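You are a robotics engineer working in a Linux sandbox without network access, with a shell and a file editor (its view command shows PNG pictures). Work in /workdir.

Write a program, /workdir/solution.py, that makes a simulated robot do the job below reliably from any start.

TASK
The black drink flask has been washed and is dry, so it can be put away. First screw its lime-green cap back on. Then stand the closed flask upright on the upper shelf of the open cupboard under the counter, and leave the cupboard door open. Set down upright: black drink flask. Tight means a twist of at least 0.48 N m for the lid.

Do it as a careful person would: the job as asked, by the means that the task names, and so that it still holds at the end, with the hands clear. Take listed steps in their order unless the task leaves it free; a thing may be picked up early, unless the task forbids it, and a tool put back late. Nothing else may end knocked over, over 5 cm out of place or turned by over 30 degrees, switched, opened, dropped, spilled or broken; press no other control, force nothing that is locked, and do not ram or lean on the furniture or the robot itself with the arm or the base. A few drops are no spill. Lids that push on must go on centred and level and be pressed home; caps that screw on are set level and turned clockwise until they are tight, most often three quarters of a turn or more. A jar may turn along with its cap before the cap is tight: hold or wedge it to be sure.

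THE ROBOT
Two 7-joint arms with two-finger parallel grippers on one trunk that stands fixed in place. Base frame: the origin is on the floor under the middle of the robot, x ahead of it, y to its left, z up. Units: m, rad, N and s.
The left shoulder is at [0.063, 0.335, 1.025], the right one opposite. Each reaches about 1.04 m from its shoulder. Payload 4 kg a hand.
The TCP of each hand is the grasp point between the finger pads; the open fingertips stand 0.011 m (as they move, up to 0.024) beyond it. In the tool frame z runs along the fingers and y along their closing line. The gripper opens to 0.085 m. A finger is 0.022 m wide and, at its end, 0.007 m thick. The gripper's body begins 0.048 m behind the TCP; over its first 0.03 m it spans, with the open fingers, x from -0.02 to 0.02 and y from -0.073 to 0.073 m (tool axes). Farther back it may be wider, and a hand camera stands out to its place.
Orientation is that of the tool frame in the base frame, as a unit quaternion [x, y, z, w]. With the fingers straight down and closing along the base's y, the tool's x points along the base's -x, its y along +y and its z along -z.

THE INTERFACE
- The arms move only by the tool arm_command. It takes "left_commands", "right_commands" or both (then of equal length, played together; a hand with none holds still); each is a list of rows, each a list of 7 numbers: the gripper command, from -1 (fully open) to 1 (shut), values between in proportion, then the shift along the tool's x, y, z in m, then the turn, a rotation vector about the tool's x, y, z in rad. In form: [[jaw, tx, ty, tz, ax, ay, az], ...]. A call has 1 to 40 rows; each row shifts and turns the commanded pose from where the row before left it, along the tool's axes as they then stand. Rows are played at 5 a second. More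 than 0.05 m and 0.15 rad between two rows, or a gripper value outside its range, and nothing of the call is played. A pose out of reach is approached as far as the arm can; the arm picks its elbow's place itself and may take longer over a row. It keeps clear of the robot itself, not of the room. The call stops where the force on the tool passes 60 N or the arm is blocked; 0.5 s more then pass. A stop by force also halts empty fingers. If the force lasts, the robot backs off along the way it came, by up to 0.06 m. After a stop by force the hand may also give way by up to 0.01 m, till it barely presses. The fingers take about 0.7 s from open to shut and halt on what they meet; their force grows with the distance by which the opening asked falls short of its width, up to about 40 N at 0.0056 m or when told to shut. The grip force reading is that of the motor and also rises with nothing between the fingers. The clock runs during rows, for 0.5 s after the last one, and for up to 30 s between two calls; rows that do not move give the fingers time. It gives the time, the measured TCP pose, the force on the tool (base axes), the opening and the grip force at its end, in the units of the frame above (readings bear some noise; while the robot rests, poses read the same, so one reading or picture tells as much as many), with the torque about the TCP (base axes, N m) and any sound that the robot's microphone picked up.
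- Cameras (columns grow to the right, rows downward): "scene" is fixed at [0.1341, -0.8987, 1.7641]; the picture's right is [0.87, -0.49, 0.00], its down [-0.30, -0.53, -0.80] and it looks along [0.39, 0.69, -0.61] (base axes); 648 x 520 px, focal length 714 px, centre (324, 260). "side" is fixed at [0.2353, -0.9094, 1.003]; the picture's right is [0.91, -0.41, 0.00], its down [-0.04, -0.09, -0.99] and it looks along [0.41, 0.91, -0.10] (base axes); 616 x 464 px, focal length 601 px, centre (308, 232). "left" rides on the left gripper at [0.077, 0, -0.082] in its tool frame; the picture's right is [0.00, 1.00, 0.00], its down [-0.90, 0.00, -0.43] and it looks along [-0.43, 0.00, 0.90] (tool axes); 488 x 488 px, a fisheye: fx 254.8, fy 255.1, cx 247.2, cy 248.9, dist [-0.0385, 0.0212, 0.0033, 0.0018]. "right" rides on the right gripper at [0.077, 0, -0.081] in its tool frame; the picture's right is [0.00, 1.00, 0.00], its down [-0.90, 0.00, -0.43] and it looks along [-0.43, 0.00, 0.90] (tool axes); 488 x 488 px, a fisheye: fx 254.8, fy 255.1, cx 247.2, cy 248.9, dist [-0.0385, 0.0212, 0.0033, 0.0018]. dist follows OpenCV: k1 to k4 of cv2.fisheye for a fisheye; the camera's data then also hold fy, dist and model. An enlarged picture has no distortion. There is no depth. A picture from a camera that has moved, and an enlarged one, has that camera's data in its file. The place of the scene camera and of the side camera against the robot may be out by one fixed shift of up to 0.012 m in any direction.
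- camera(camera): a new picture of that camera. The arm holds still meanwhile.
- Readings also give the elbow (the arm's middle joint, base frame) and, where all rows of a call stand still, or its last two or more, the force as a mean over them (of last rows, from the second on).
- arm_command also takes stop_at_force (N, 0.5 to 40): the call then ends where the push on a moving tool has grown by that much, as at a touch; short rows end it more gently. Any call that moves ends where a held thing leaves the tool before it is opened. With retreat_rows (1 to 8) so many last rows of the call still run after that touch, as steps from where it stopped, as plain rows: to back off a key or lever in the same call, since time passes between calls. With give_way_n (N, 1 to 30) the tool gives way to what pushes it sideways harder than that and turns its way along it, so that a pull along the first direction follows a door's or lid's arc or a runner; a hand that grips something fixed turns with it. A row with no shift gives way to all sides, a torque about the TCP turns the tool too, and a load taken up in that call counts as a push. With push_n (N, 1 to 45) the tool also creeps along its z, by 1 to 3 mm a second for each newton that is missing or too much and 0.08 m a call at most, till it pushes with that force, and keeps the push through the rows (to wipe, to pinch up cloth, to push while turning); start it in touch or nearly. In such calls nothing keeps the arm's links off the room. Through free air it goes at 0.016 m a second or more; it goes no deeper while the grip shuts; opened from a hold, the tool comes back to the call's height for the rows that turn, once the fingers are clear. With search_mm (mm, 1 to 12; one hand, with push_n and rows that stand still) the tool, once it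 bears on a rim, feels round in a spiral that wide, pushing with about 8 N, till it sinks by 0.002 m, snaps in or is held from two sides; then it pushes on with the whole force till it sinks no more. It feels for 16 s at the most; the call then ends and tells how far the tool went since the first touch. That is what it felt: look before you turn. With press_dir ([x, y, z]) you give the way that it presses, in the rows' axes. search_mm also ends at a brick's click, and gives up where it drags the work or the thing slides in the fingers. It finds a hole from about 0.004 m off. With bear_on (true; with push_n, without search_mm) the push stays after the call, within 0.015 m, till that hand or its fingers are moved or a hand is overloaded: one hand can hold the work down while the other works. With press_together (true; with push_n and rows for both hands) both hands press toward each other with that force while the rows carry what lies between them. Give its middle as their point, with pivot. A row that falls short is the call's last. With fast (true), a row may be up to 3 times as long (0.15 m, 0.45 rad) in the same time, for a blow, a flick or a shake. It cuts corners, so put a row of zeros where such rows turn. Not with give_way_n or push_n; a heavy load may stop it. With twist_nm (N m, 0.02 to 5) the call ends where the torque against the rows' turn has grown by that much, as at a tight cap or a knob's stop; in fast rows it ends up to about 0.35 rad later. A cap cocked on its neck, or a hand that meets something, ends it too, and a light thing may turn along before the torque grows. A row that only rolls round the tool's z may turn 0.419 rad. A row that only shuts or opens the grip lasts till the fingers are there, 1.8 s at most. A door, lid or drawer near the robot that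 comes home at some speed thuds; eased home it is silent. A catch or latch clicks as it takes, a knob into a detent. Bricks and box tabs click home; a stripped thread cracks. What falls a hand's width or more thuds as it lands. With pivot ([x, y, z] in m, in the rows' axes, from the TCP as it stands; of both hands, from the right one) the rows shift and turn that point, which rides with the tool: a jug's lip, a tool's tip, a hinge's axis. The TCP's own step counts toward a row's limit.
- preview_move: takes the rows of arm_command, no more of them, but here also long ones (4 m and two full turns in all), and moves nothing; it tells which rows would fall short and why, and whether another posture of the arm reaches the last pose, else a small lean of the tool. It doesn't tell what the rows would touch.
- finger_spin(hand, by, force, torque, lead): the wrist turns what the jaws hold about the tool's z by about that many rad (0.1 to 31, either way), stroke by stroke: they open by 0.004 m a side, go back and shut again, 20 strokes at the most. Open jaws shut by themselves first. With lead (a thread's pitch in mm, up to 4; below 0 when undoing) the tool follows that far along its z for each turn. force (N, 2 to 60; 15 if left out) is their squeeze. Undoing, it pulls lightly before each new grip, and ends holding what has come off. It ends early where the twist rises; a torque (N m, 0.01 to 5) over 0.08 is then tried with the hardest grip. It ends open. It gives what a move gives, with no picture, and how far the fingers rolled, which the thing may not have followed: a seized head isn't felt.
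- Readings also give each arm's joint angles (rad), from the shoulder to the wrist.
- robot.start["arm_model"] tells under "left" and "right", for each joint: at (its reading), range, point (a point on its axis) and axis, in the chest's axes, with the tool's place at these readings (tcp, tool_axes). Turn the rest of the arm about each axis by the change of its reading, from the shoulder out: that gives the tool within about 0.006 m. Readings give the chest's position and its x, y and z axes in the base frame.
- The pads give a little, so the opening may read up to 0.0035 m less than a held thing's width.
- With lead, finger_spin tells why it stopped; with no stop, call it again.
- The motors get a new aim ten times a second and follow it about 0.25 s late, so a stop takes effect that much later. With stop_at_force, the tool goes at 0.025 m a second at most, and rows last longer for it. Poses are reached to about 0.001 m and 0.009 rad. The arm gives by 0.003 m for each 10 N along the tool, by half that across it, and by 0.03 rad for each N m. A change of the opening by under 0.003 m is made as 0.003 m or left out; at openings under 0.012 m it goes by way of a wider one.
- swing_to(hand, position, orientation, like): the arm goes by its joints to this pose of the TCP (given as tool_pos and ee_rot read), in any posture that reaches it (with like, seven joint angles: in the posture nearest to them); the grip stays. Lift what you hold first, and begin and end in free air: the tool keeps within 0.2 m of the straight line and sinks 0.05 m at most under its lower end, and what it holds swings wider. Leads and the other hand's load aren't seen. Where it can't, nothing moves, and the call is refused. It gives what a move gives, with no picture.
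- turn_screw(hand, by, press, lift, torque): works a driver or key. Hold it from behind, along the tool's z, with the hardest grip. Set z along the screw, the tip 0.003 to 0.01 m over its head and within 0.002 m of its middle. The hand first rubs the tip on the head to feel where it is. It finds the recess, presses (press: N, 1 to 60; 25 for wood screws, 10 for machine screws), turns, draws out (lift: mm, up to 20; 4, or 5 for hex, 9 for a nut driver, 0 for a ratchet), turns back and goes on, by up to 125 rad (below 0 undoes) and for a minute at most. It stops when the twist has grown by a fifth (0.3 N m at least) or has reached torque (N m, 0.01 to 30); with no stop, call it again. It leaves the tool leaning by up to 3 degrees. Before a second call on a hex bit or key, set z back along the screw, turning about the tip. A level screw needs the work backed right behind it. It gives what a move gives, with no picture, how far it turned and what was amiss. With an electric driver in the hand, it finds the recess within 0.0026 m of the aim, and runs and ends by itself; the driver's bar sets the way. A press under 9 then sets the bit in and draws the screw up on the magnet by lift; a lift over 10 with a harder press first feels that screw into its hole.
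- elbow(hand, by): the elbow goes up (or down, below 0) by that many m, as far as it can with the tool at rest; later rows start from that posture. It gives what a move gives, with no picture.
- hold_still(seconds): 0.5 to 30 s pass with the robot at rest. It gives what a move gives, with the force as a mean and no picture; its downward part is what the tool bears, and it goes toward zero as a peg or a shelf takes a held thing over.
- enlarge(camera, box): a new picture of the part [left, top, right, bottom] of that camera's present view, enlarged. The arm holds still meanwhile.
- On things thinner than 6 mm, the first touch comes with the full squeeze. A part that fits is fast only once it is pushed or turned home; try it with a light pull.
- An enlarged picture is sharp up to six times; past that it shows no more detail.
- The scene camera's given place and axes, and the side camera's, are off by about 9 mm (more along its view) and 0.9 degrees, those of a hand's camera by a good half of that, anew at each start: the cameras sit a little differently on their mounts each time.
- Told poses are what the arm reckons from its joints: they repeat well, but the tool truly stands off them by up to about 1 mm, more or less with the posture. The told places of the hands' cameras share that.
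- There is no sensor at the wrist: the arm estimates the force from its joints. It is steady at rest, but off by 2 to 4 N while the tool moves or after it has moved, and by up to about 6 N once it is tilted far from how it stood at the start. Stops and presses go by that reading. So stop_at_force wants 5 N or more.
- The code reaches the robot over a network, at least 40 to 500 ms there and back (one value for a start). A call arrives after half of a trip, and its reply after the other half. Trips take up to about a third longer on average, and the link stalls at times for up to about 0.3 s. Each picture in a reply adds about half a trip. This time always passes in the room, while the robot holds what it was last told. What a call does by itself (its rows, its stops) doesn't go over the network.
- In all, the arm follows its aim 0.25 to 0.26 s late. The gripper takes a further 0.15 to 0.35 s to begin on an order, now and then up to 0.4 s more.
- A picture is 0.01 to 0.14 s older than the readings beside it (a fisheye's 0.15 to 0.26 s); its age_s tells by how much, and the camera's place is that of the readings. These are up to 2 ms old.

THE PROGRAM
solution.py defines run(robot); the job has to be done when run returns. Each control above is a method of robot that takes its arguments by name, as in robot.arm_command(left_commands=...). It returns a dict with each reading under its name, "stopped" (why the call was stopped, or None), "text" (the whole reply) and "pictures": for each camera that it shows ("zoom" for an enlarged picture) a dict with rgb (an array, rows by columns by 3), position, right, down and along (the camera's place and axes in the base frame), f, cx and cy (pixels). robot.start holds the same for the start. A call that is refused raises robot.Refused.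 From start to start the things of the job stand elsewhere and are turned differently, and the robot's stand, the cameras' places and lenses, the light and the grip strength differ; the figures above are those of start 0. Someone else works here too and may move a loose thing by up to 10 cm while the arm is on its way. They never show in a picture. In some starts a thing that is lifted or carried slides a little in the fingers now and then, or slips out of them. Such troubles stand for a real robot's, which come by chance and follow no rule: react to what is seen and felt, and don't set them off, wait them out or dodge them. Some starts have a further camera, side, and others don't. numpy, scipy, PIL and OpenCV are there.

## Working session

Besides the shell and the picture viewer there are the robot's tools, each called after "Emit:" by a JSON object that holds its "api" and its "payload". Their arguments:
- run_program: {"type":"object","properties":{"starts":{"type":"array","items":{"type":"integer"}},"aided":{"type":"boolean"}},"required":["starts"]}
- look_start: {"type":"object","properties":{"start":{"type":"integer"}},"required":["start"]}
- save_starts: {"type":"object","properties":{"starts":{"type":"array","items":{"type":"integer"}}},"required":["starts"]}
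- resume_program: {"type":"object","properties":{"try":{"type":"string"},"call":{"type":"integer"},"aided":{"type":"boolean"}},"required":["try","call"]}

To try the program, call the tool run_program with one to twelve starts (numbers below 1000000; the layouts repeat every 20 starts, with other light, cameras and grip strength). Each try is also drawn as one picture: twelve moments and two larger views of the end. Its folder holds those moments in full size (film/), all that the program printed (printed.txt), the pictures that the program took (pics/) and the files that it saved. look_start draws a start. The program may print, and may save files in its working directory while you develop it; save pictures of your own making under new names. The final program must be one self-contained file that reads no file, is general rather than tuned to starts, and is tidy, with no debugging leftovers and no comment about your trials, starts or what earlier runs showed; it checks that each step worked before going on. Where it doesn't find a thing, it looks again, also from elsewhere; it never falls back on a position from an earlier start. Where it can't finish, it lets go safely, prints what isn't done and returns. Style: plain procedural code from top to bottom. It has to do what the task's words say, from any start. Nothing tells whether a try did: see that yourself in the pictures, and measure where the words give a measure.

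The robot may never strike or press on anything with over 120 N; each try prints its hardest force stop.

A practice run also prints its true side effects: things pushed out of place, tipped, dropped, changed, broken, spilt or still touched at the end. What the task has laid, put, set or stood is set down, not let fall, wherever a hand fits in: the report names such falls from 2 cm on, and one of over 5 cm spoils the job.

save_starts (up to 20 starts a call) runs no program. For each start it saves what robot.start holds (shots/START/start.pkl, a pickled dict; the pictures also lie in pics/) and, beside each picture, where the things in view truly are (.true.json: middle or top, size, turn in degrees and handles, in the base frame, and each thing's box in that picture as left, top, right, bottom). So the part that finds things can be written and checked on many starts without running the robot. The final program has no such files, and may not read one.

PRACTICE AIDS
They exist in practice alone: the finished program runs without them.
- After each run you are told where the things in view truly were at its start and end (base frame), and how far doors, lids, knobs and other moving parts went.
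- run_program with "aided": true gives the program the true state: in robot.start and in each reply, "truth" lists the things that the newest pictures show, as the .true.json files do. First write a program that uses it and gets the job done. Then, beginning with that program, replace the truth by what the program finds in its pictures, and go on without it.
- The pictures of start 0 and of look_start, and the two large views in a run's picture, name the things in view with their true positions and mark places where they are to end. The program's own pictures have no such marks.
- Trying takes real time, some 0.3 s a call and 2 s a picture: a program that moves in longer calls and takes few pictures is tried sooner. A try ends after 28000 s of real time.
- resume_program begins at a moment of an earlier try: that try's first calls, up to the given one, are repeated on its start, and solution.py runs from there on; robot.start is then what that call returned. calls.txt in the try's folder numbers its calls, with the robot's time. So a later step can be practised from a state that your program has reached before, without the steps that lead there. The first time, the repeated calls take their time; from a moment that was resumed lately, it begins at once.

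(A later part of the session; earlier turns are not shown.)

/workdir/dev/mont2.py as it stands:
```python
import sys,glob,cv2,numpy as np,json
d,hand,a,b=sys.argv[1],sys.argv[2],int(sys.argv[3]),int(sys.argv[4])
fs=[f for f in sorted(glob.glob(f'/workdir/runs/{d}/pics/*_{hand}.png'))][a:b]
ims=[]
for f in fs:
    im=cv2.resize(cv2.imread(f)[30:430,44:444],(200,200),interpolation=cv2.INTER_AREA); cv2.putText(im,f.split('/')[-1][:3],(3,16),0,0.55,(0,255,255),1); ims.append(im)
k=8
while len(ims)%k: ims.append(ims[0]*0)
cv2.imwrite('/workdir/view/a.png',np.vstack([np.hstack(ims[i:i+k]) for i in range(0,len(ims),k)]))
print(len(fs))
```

View /workdir/view/a.png

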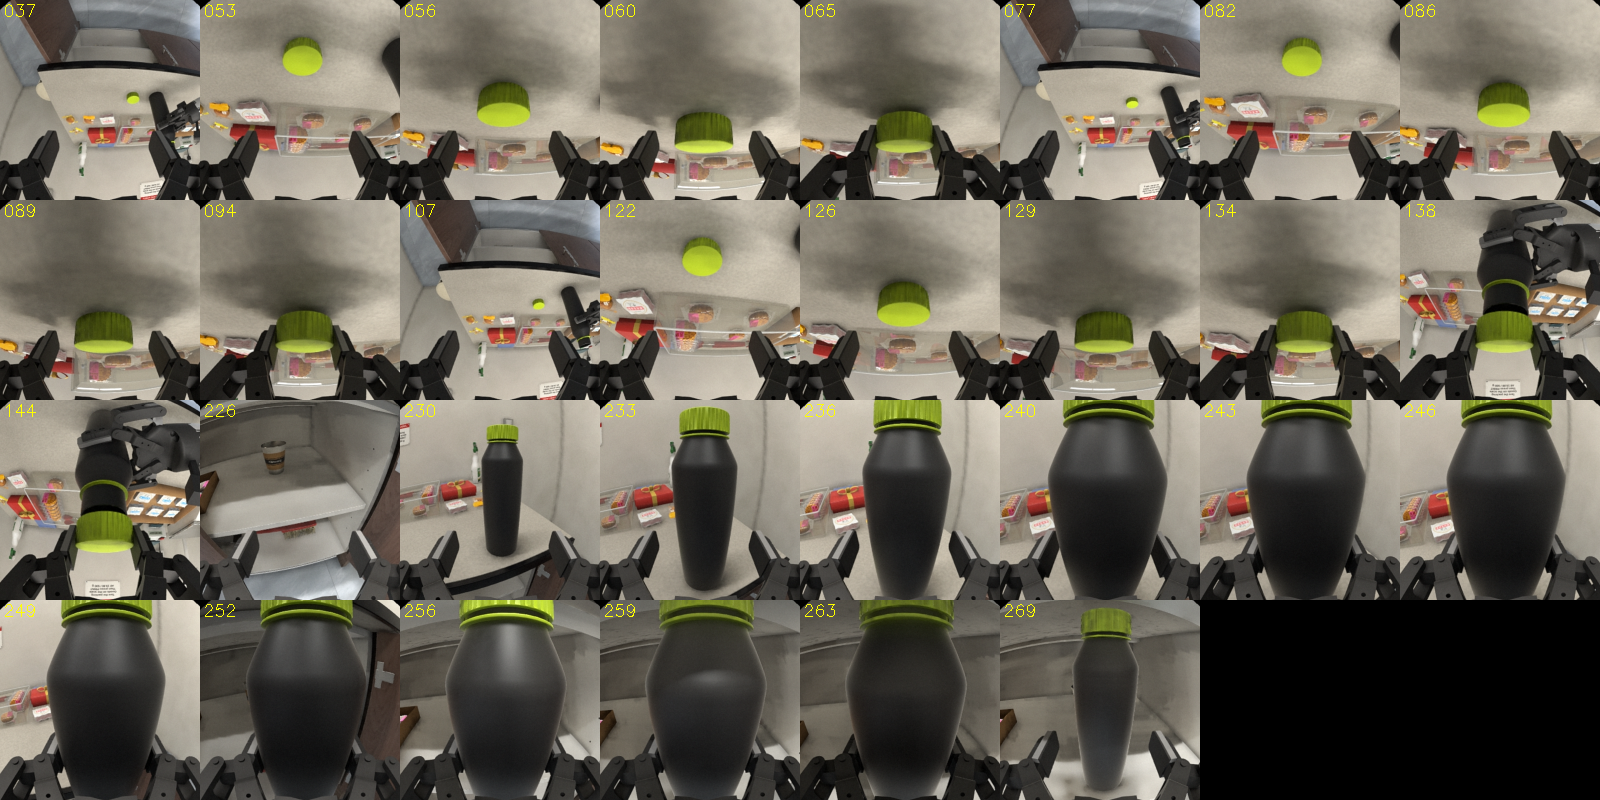

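```bash
cd /workdir && d=$(ls -d */037_start171 2>/dev/null | head -1); echo $d; ls $d; cat $d/printed.txt; sed -n 48,125p $d/calls.txt | cut -c1-260
```

```text
runs/037_start171
calls.txt
film
film.png
pics
printed.txt
solution.py
Done: the cap is tight and the flask stands on the upper shelf.
48 58.6 s camera
49 60.1 s arm_command
50 61.1 s hold_still
51 61.2 s camera
52 63.7 s arm_command
53 65.0 s arm_command
54 66.1 s hold_still
55 66.2 s camera
56 68.5 s arm_command
57 70.8 s arm_command
58 72.2 s arm_command
59 74.8 s arm_command
60 76.4 s swing_to
61 77.4 s hold_still
62 77.5 s camera
63 78.8 s arm_command
64 79.8 s hold_still
65 79.9 s camera
66 83.0 s arm_command
67 85.0 s arm_command
68 86.0 s hold_still
69 86.1 s camera
70 88.0 s arm_command
71 89.0 s hold_still
72 89.1 s camera
73 90.6 s arm_command
74 91.7 s hold_still
75 91.7 s camera
76 93.8 s arm_command
77 95.2 s arm_command
78 96.2 s hold_still
79 96.3 s camera
80 98.6 s arm_command
81 100.3 s arm_command
82 102.5 s arm_command
83 103.8 s arm_command
84 106.6 s arm_command
85 107.8 s swing_to
86 108.9 s hold_still
87 108.9 s camera
88 110.2 s arm_command
89 111.3 s hold_still
90 111.3 s camera
91 112.7 s arm_command
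92 113.7 s hold_still
93 113.8 s camera
94 115.4 s arm_command
95 116.5 s hold_still
96 116.6 s camera
97 118.3 s arm_command
98 119.4 s hold_still
99 119.5 s camera
100 122.3 s arm_command
101 124.3 s arm_command
102 125.3 s hold_still
103 125.4 s camera
104 127.3 s arm_command
105 128.3 s hold_still
106 128.4 s camera
107 129.9 s arm_command
108 130.9 s hold_still
109 131.0 s camera
110 133.3 s arm_command
111 134.7 s arm_command
112 135.7 s hold_still
113 135.8 s camera
114 138.2 s arm_command
115 140.1 s arm_command
116 141.2 s hold_still
117 141.2 s camera
118 142.4 s hold_still
119 142.4 s camera
120 144.0 s arm_command
121 145.0 s hold_still
122 145.1 s camera
123 146.2 s hold_still
124 146.3 s camera
125 149.4 s arm_command
```

```bash
cd /workdir && d=$(ls -d */038_start180 2>/dev/null | head -1); cat $d/printed.txt; cut -c1-150 $d/calls.txt | sed -n 55,200p; python3 dev/mont2.py 038_start180 right 3 40
```

```text
Done: the cap is tight and the flask stands on the upper shelf.
55 72.3 s camera
56 74.9 s arm_command
57 76.7 s arm_command
58 77.8 s hold_still
59 78.0 s camera
60 79.2 s hold_still
61 79.4 s camera
62 81.7 s arm_command
63 82.9 s hold_still
64 83.0 s camera
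65 84.2 s hold_still
66 84.4 s camera
67 87.2 s arm_command
68 90.3 s arm_command
69 91.8 s arm_command
70 94.6 s arm_command
71 96.4 s swing_to
72 97.6 s hold_still
73 97.7 s camera
74 99.2 s arm_command
75 100.3 s hold_still
76 100.5 s camera
77 103.1 s arm_command
78 104.2 s hold_still
79 104.3 s camera
80 106.7 s arm_command
81 107.9 s hold_still
82 108.0 s camera
83 110.5 s arm_command
84 111.7 s hold_still
85 111.8 s camera
86 114.3 s arm_command
87 115.5 s hold_still
88 115.6 s camera
89 117.6 s arm_command
90 118.9 s hold_still
91 119.0 s camera
92 120.4 s hold_still
93 120.5 s camera
94 122.0 s hold_still
95 122.1 s camera
96 124.2 s arm_command
97 125.9 s arm_command
98 127.6 s arm_command
99 148.2 s finger_spin
100 161.3 s finger_spin
101 163.2 s arm_command
102 164.6 s arm_command
103 165.7 s hold_still
104 165.8 s camera
105 168.4 s arm_command
106 170.2 s arm_command
107 172.6 s arm_command
108 177.0 s arm_command
109 186.8 s swing_to
110 188.4 s arm_command
111 192.8 s arm_command
112 193.9 s hold_still
113 194.1 s camera
114 197.5 s arm_command
115 199.0 s arm_command
116 200.1 s hold_still
117 200.3 s camera
118 202.3 s arm_command
119 203.4 s hold_still
120 203.6 s camera
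121 205.1 s arm_command
122 206.3 s hold_still
123 206.4 s camera
124 208.0 s arm_command
125 209.1 s hold_still
126 209.2 s camera
127 211.5 s arm_command
128 212.6 s hold_still
129 212.8 s camera
130 214.5 s arm_command
131 215.6 s hold_still
132 215.8 s camera
133 218.2 s arm_command
134 219.3 s hold_still
135 219.5 s camera
136 221.2 s arm_command
137 224.6 s arm_command
138 225.7 s hold_still
139 225.8 s camera
140 228.1 s arm_command
141 229.2 s hold_still
142 229.3 s camera
143 232.2 s arm_command
144 233.4 s hold_still
145 233.7 s camera
146 235.4 s arm_command
147 237.2 s arm_command
148 240.5 s arm_command
149 241.6 s hold_still
150 241.7 s camera
151 243.6 s arm_command
152 244.7 s hold_still
153 244.8 s camera
154 247.3 s arm_command
155 250.1 s arm_command
156 252.1 s arm_command
157 254.2 s arm_command
158 255.3 s hold_still
159 255.4 s camera
160 257.2 s arm_command
161 258.4 s hold_still
162 258.5 s camera
163 260.5 s arm_command
164 261.6 s hold_still
165 261.8 s camera
166 263.4 s arm_command
167 264.5 s hold_still
168 264.6 s camera
169 266.2 s arm_command
170 267.4 s hold_still
171 267.5 s camera
172 269.6 s arm_command
173 270.7 s hold_still
174 270.8 s camera
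175 272.3 s arm_command
176 273.4 s hold_still
177 273.6 s camera
178 276.0 s arm_command
179 277.1 s hold_still
180 277.2 s camera
181 280.7 s arm_command
182 281.9 s hold_still
183 282.0 s camera
184 283.4 s arm_command
185 285.2 s arm_command
186 286.4 s hold_still
187 286.5 s camera
188 289.5 s arm_command
189 290.6 s hold_still
190 290.8 s camera
191 294.8 s arm_command
192 295.9 s hold_still
193 296.0 s camera
194 298.1 s arm_command
195 299.9 s arm_command
196 301.6 s arm_command
197 302.7 s hold_still
198 302.8 s camera
199 304.8 s arm_command
33
```

View /workdir/view/a.png

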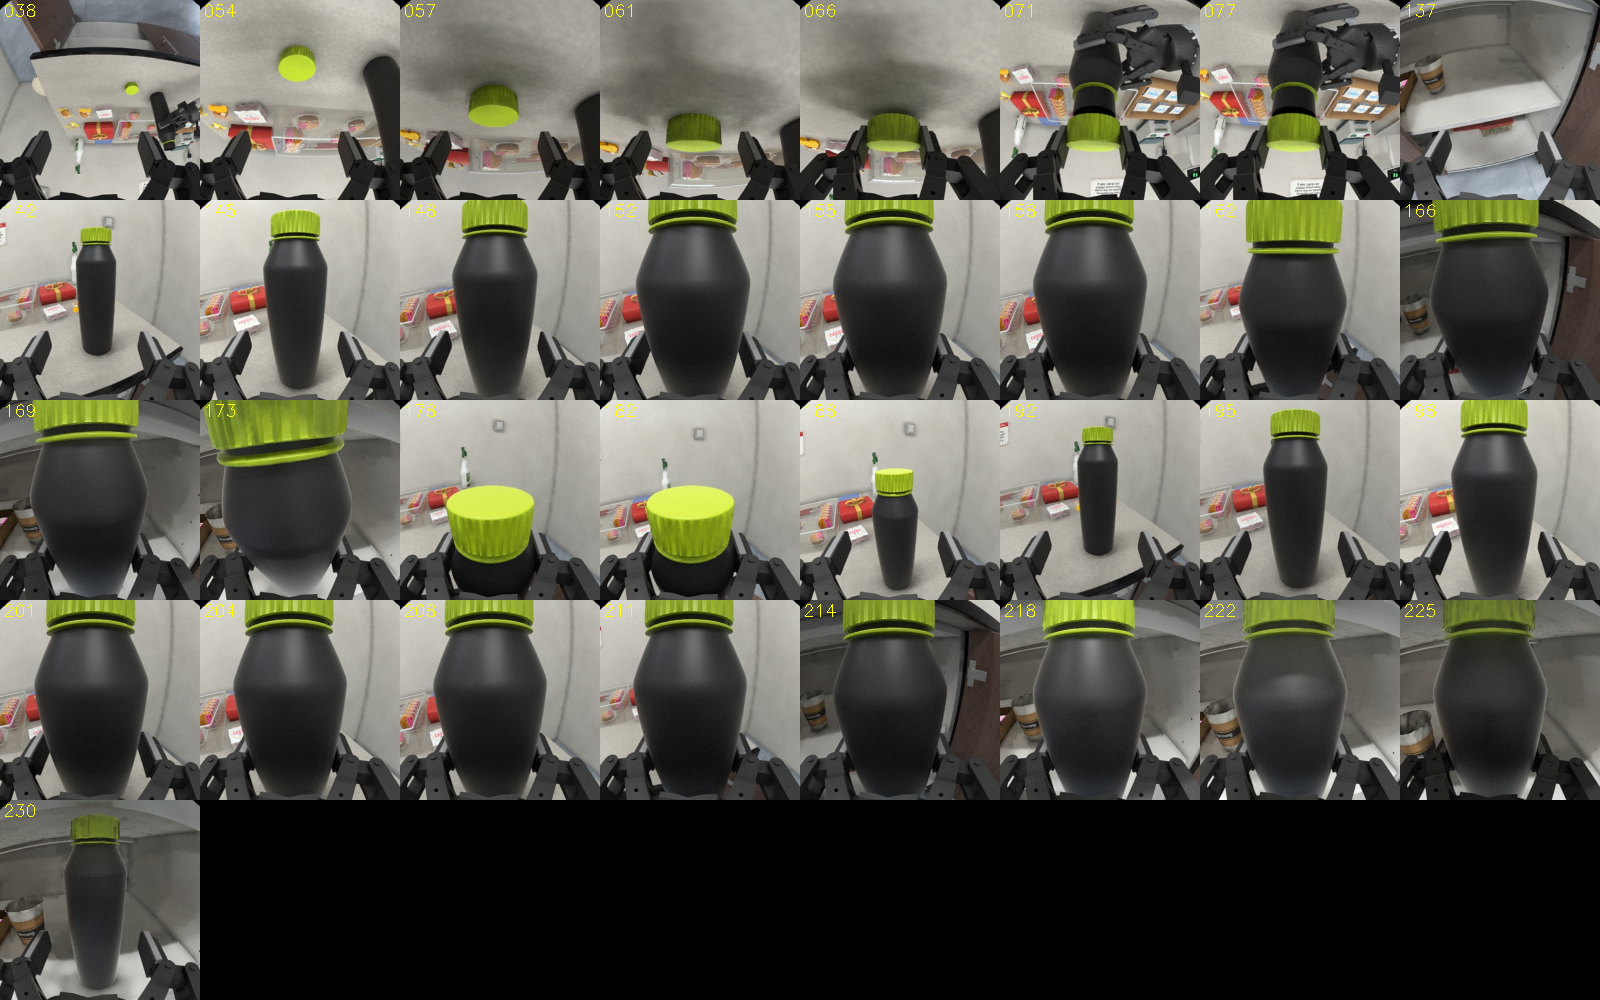

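```bash
cd /workdir && grep -n "^def " solution.py | sed -n 1,80p; awk '/^def (pick_cap|take_cap|put_cap|put_down_cap|lay_cap|fetch_cap|set_cap)/,/^$/' solution.py; awk '/^def run/,0' solution.py
```

```text
44:def unit(vector):
48:def heading(yaw):
53:def yaw_of(vector):
57:def project(view, points):
66:def rays(view, pixels):
76:def sample(view, image, points):
82:def make_view(picture, tcp, rot, shift):
105:def polish(score, start, step):
112:def grid(*ranges):
116:def mount_shift(views):
140:def patches(mask):
145:def lime_blobs(view):
160:def fit_disc(view, blob, guess, radius, height, spread=0.05, axis=UP, lean=1e-4, lower_half=False, on_neck=False):
193:def discs_near(view, guess, radius, height, **options):
200:def find_ring(view, guess):
206:def find_cap(view):
225:def open_side_up(view, cap):
234:def cap_over_neck(right, left, ring):
254:def cap_height(view, ring):
265:def find_cap_on_neck(view, ring):
273:def flask_outline(view, image, places, width):
290:def find_flask(view, near=None):
314:def find_corner(view):
332:def find_free_spot(view, corner):
353:def sideways(yaw, pitch=0.0):
358:def downward(yaw, tilt=0.0):
381:def jaw_for(opening):
385:def pose(hand):
389:def hand_yaw(hand):
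393:def play(robot, hand, rows, **options):
401:def rest(robot):
405:def move(robot, hand, position, rot=None, step=0.04, **options):
419:def go(robot, hand, position, rot=None, step=0.04):
426:def rise(robot, hand, height):
432:def swing(robot, hand, position, rot, like):
439:def grip(robot, hand, jaw):
445:def holds(hand, radius):
449:def look(robot, hand):
457:def work_place(corner, x, y):
462:def beside(hand, foot, yaw, back=0.0):
468:def yaw_in_reach(hand, foot, yaw):
477:def back_off(robot, hand, distance):
484:def search_flask(robot, hand):
496:def take_flask(robot, hand, foot, yaw):
533:def flask_slide(robot, hand):
541:def flask_lean(slide):
547:def lower(robot, hand, floor):
554:def regrasp(robot, hand):
562:def carry_flask(robot, foot, goal, yaw, lift=0.01):
585:def carry_to_shelf(robot, corner, foot, spot):
624:def search_cap(robot):
638:def on_side(axis):
642:def around_cap(middle, rot):
647:def cap_in_hand(view):
654:def take_cap(robot, cap, axis):
689:def set_cap_down(robot, middle, rot, jaw=OPEN):
699:def spare_place(corner):
704:def put_cap_aside(robot, corner):
711:def tip_cap(robot):
718:def turn_cap_over(robot, place):
731:def lower_cap(robot, ring):
757:def seat_cap(robot, corner, ring):
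765:def lift_cap_off(robot, corner, cap):
775:def fetch_cap(robot, corner, foot):
801:def survey(robot):
817:def put_cap_on(robot, corner):
842:def tighten_cap(robot, foot):
861:def choose_spot(robot, corner):
874:def put_away(robot, corner, foot):
897:def let_go(robot, corner):
912:def run(robot):
def take_cap(robot, cap, axis):
    """Close in on the cap, looking again at each step, and grip it.

def set_cap_down(robot, middle, rot, jaw=OPEN):
    """Bring the held cap low to that place, let it down onto the counter and let go; tells whether it got there."""
    position, _ = around_cap(middle, rot)
    arrived = not move(robot, "right", position + 0.025 * UP, rot, step=0.02) and now["right_width"] > 0.015
    if arrived:
        move(robot, "right", position - 0.003 * UP, step=0.005, stop_at_force=7)
    grip(robot, "right", jaw if arrived else OPEN)
    return arrived

def put_cap_aside(robot, corner):
    place, (position, rot) = spare_place(corner), pose("right")
    move(robot, "right", position + 0.025 * UP, step=0.02)
    move(robot, "right", np.r_[place[:2], position[2] + 0.025], step=0.03)
    set_cap_down(robot, place, rot)

def fetch_cap(robot, corner, foot):
    """Stand the flask beside the cap, take the cap and set it on; gives the flask's foot.

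def put_cap_on(robot, corner):
    """Set the cap on the flask and bring that where the right hand can reach straight down; gives its foot."""
    bench = work_place(corner, 0.7, -0.22)
    foot = take_flask(robot, "left", search_flask(robot, "left"), -55)
    for _ in range(14):
        view, ring = look(robot, "left"), foot + RING_UP * UP
        if cap_height(view, ring) is not None:
            if np.linalg.norm(foot - bench) < 0.015:
                return foot
            foot = carry_flask(robot, foot, bench, -75)
            continue
        askew = find_cap_on_neck(view, ring)
        if askew is None:
            foot = fetch_cap(robot, corner, foot)
        elif foot[1] > -0.07:
            lift_cap_off(robot, corner, askew)
        else:
            foot = carry_flask(robot, foot, work_place(corner, 0.7, 0.0), -70)
        grip(robot, "right", OPEN)
        rise(robot, "right", 1.06)
        go(robot, "right", CAP_LOOKOUTS[0][0])
        swing(robot, "right", *CAP_LOOKOUTS[0], RIGHT_DOWNWARD)
    raise Failed("the cap could not be set on the flask")

def run(robot):
    now.update(robot.start)
    jaws.update(left=OPEN, right=OPEN)
    held.clear()
    corner, to_do = None, "the cap is not on tight and the flask is not put away"
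    try:
        corner = survey(robot)
        foot = put_cap_on(robot, corner)
        tighten_cap(robot, foot)
        to_do = "the flask is closed but not put away"
        put_away(robot, corner, foot)
        print("Done: the cap is tight and the flask stands on the upper shelf.")
    except (Failed, robot.Refused) as why:
        print(f"Not done: {to_do} ({why}).")
        try:
            let_go(robot, corner)
        except (Failed, robot.Refused) as why:
            print(f"The hands are not clear ({why}).")
```

```bash
cd /workdir && sed -n 654,800p solution.py; cmp solution.py runs/037_start171/solution.py && cmp solution.py runs/038_start195/solution.py && echo identical
```

```text
def take_cap(robot, cap, axis):
    """Close in on the cap, looking again at each step, and grip it.

    Gives how it was found: "upright", "upside down" or "on its side"; None if it was not gripped.
    """
    lying, posture = on_side(axis), None
    grip(robot, "right", OPEN)
    for above, allowed in ((0.1, 0.02), (0.03, 0.008), (0.0, 0.005)):
        if lying:
            rot = sideways(np.clip((yaw_of(axis) + 67) % 180 - 67, -45, 90), 75)
        else:
            rot = downward(yaw_of(cap - SHOULDER["right"]) - 15, CAP_TILT)
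        position, _ = around_cap(cap + above * UP, rot)
        if above > 0.05:
            go(robot, "right", np.r_[position[:2], max(pose("right")[0][2], position[2])], rot)
        go(robot, "right", position, rot, 0.04 if above > 0.05 else 0.02)
        view = look(robot, "right")
        seen = find_cap(view)
        if seen is None or on_side(seen[1]) != lying or np.linalg.norm(seen[0] - cap) > allowed:
            return None
        cap, axis = seen
        if above > 0:
            posture = "on its side" if lying else "upside down" if open_side_up(view, cap) else "upright"
    grip(robot, "right", SHUT)
    move(robot, "right", position + 0.012 * UP, step=0.01)
    if posture == "upright":
        found = cap_in_hand(look(robot, "right"))
        good = found and np.linalg.norm(found[0] - cap - 0.012 * UP) < 0.005 and found[1][2] > np.cos(0.12)
    else:
        good = holds("right", CAP_R)
    if not good:
        set_cap_down(robot, cap, rot)
    return posture if good else None


def set_cap_down(robot, middle, rot, jaw=OPEN):
    """Bring the held cap low to that place, let it down onto the counter and let go; tells whether it got there."""
    position, _ = around_cap(middle, rot)
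    arrived = not move(robot, "right", position + 0.025 * UP, rot, step=0.02) and now["right_width"] > 0.015
    if arrived:
        move(robot, "right", position - 0.003 * UP, step=0.005, stop_at_force=7)
    grip(robot, "right", jaw if arrived else OPEN)
    return arrived


def spare_place(corner):
    """A place on the counter for the cap, within easy reach and clear of the flask in the left hand."""
    return work_place(corner, 0.77, min(pose("left")[0][1] - 0.19, -0.08)) + CAP_H / 2 * UP


def put_cap_aside(robot, corner):
    place, (position, rot) = spare_place(corner), pose("right")
    move(robot, "right", position + 0.025 * UP, step=0.02)
    move(robot, "right", np.r_[place[:2], position[2] + 0.025], step=0.03)
    set_cap_down(robot, place, rot)


def tip_cap(robot):
    """Tip a cap that is held on its side towards the hand, past its balance, and let it settle on a face."""
    position, rot = pose("right")
    middle = position + CAP_DEPTH * rot[:, 2]
    set_cap_down(robot, np.r_[middle[:2], COUNTER_Z + CAP_R], sideways(hand_yaw("right"), 28))


def turn_cap_over(robot, place):
    """Turn a cap that is held upside down: a half roll of the hand lays it on its side, a new grip tips it on."""
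    yaw = yaw_of(place - SHOULDER["right"]) - 15
    lying = np.r_[place[:2], COUNTER_Z + CAP_R]
    if (move(robot, "right", *around_cap(lying + 0.025 * UP, downward(yaw, CAP_TILT)), step=0.02)
            or play(robot, "right", [[SHUT, 0, 0, 0, 0, 0, np.pi / 16]] * 16)):
        return
    if set_cap_down(robot, lying, sideways(yaw, CAP_TILT), jaw_for(2 * CAP_R + 0.008)):
        go(robot, "right", *around_cap(lying, sideways(yaw, 75)))
        grip(robot, "right", SHUT)
        tip_cap(robot)


def lower_cap(robot, ring):
    """Bring the held cap level over the neck and let it down onto the thread; tells whether it went down."""
    hover = CAP_ON_RIM + 0.007
    position, rot = pose("right")
    goal, _ = around_cap(ring + (hover + 0.005) * UP, rot)
    if move(robot, "right", np.r_[position[:2], goal[2]], step=0.045) or move(robot, "right", goal, step=0.035):
        return False
    for _ in range(6):
        found = cap_over_neck(look(robot, "right"), look(robot, "left"), ring) if holds("right", CAP_R) else None
        if found is None:
            return False
        miss, axis = found
        position, rot = pose("right")
        if np.linalg.norm(miss[:2]) < 0.001 and axis[2] > np.cos(0.06):
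            break
        level = Rotation.from_rotvec(np.cross(axis, UP) * (axis[2] < np.cos(0.06))).as_matrix()
        move(robot, "right", ring + hover * UP + level @ (position - ring - miss), level @ rot, step=0.01)
        miss[2] = hover
    position, rot = pose("right")
    seated = position - (miss[2] - CAP_ON_THREAD) * UP
    move(robot, "right", seated - 0.003 * UP, step=0.004, stop_at_force=6)
    if pose("right")[0][2] > seated[2] + 0.006:
        play(robot, "right", [[SHUT, 0, 0, 0, 0, 0, 0]] * 5, push_n=8, search_mm=4, press_dir=(-UP @ rot).tolist())
    return pose("right")[0][2] < seated[2] + 0.006


def seat_cap(robot, corner, ring):
    """Set the held cap on the flask's thread; if it won't go down, put it back on the counter."""
    for _ in range(3):
        if lower_cap(robot, ring) or not holds("right", CAP_R):
            return
    put_cap_aside(robot, corner)


def lift_cap_off(robot, corner, cap):
    """Take a cap that hangs askew off the flask's neck and put it on the counter."""
    position, rot = around_cap(cap, downward(yaw_of(cap - SHOULDER["right"]) - 15, CAP_TILT))
    go(robot, "right", position + 0.07 * UP - 0.03 * rot[:, 2], rot)
    move(robot, "right", position, step=0.005, stop_at_force=7)
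    grip(robot, "right", SHUT)
    if not move(robot, "right", position + 0.02 * UP, step=0.005, stop_at_force=8):
        put_cap_aside(robot, corner)


def fetch_cap(robot, corner, foot):
    """Stand the flask beside the cap, take the cap and set it on; gives the flask's foot.

    A cap that lies the wrong way or too far off is only put right, to be taken afresh.
    """
    cap, axis = search_cap(robot)
    spot = work_place(corner, 0.74, max(cap[1] + (0.19 if on_side(axis) else 0.14), -0.05))
    if np.linalg.norm(spot - foot) > 0.015:
        gap = np.linalg.norm((np.linspace(foot, spot, 30) - cap)[:, :2], axis=1).min()
        foot = carry_flask(robot, foot, spot, -70, 0.01 if gap > 0.075 else 2 * (cap[2] - COUNTER_Z) + 0.015)
    if on_side(axis):
        swing(robot, "right", CAP_LOOKOUTS[0][0], sideways(20, 75), RIGHT_STEEP)
    posture = take_cap(robot, cap, axis)
    if posture == "on its side":
        tip_cap(robot)
    elif posture == "upside down":
        turn_cap_over(robot, spare_place(corner))
    elif posture == "upright" and np.linalg.norm((foot - SHOULDER["right"])[:2]) > 0.85:
        put_cap_aside(robot, corner)
    elif posture == "upright":
        seat_cap(robot, corner, foot + RING_UP * UP)
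    return foot


# ---------------------------------------------------------------- the steps of the job

identical
```

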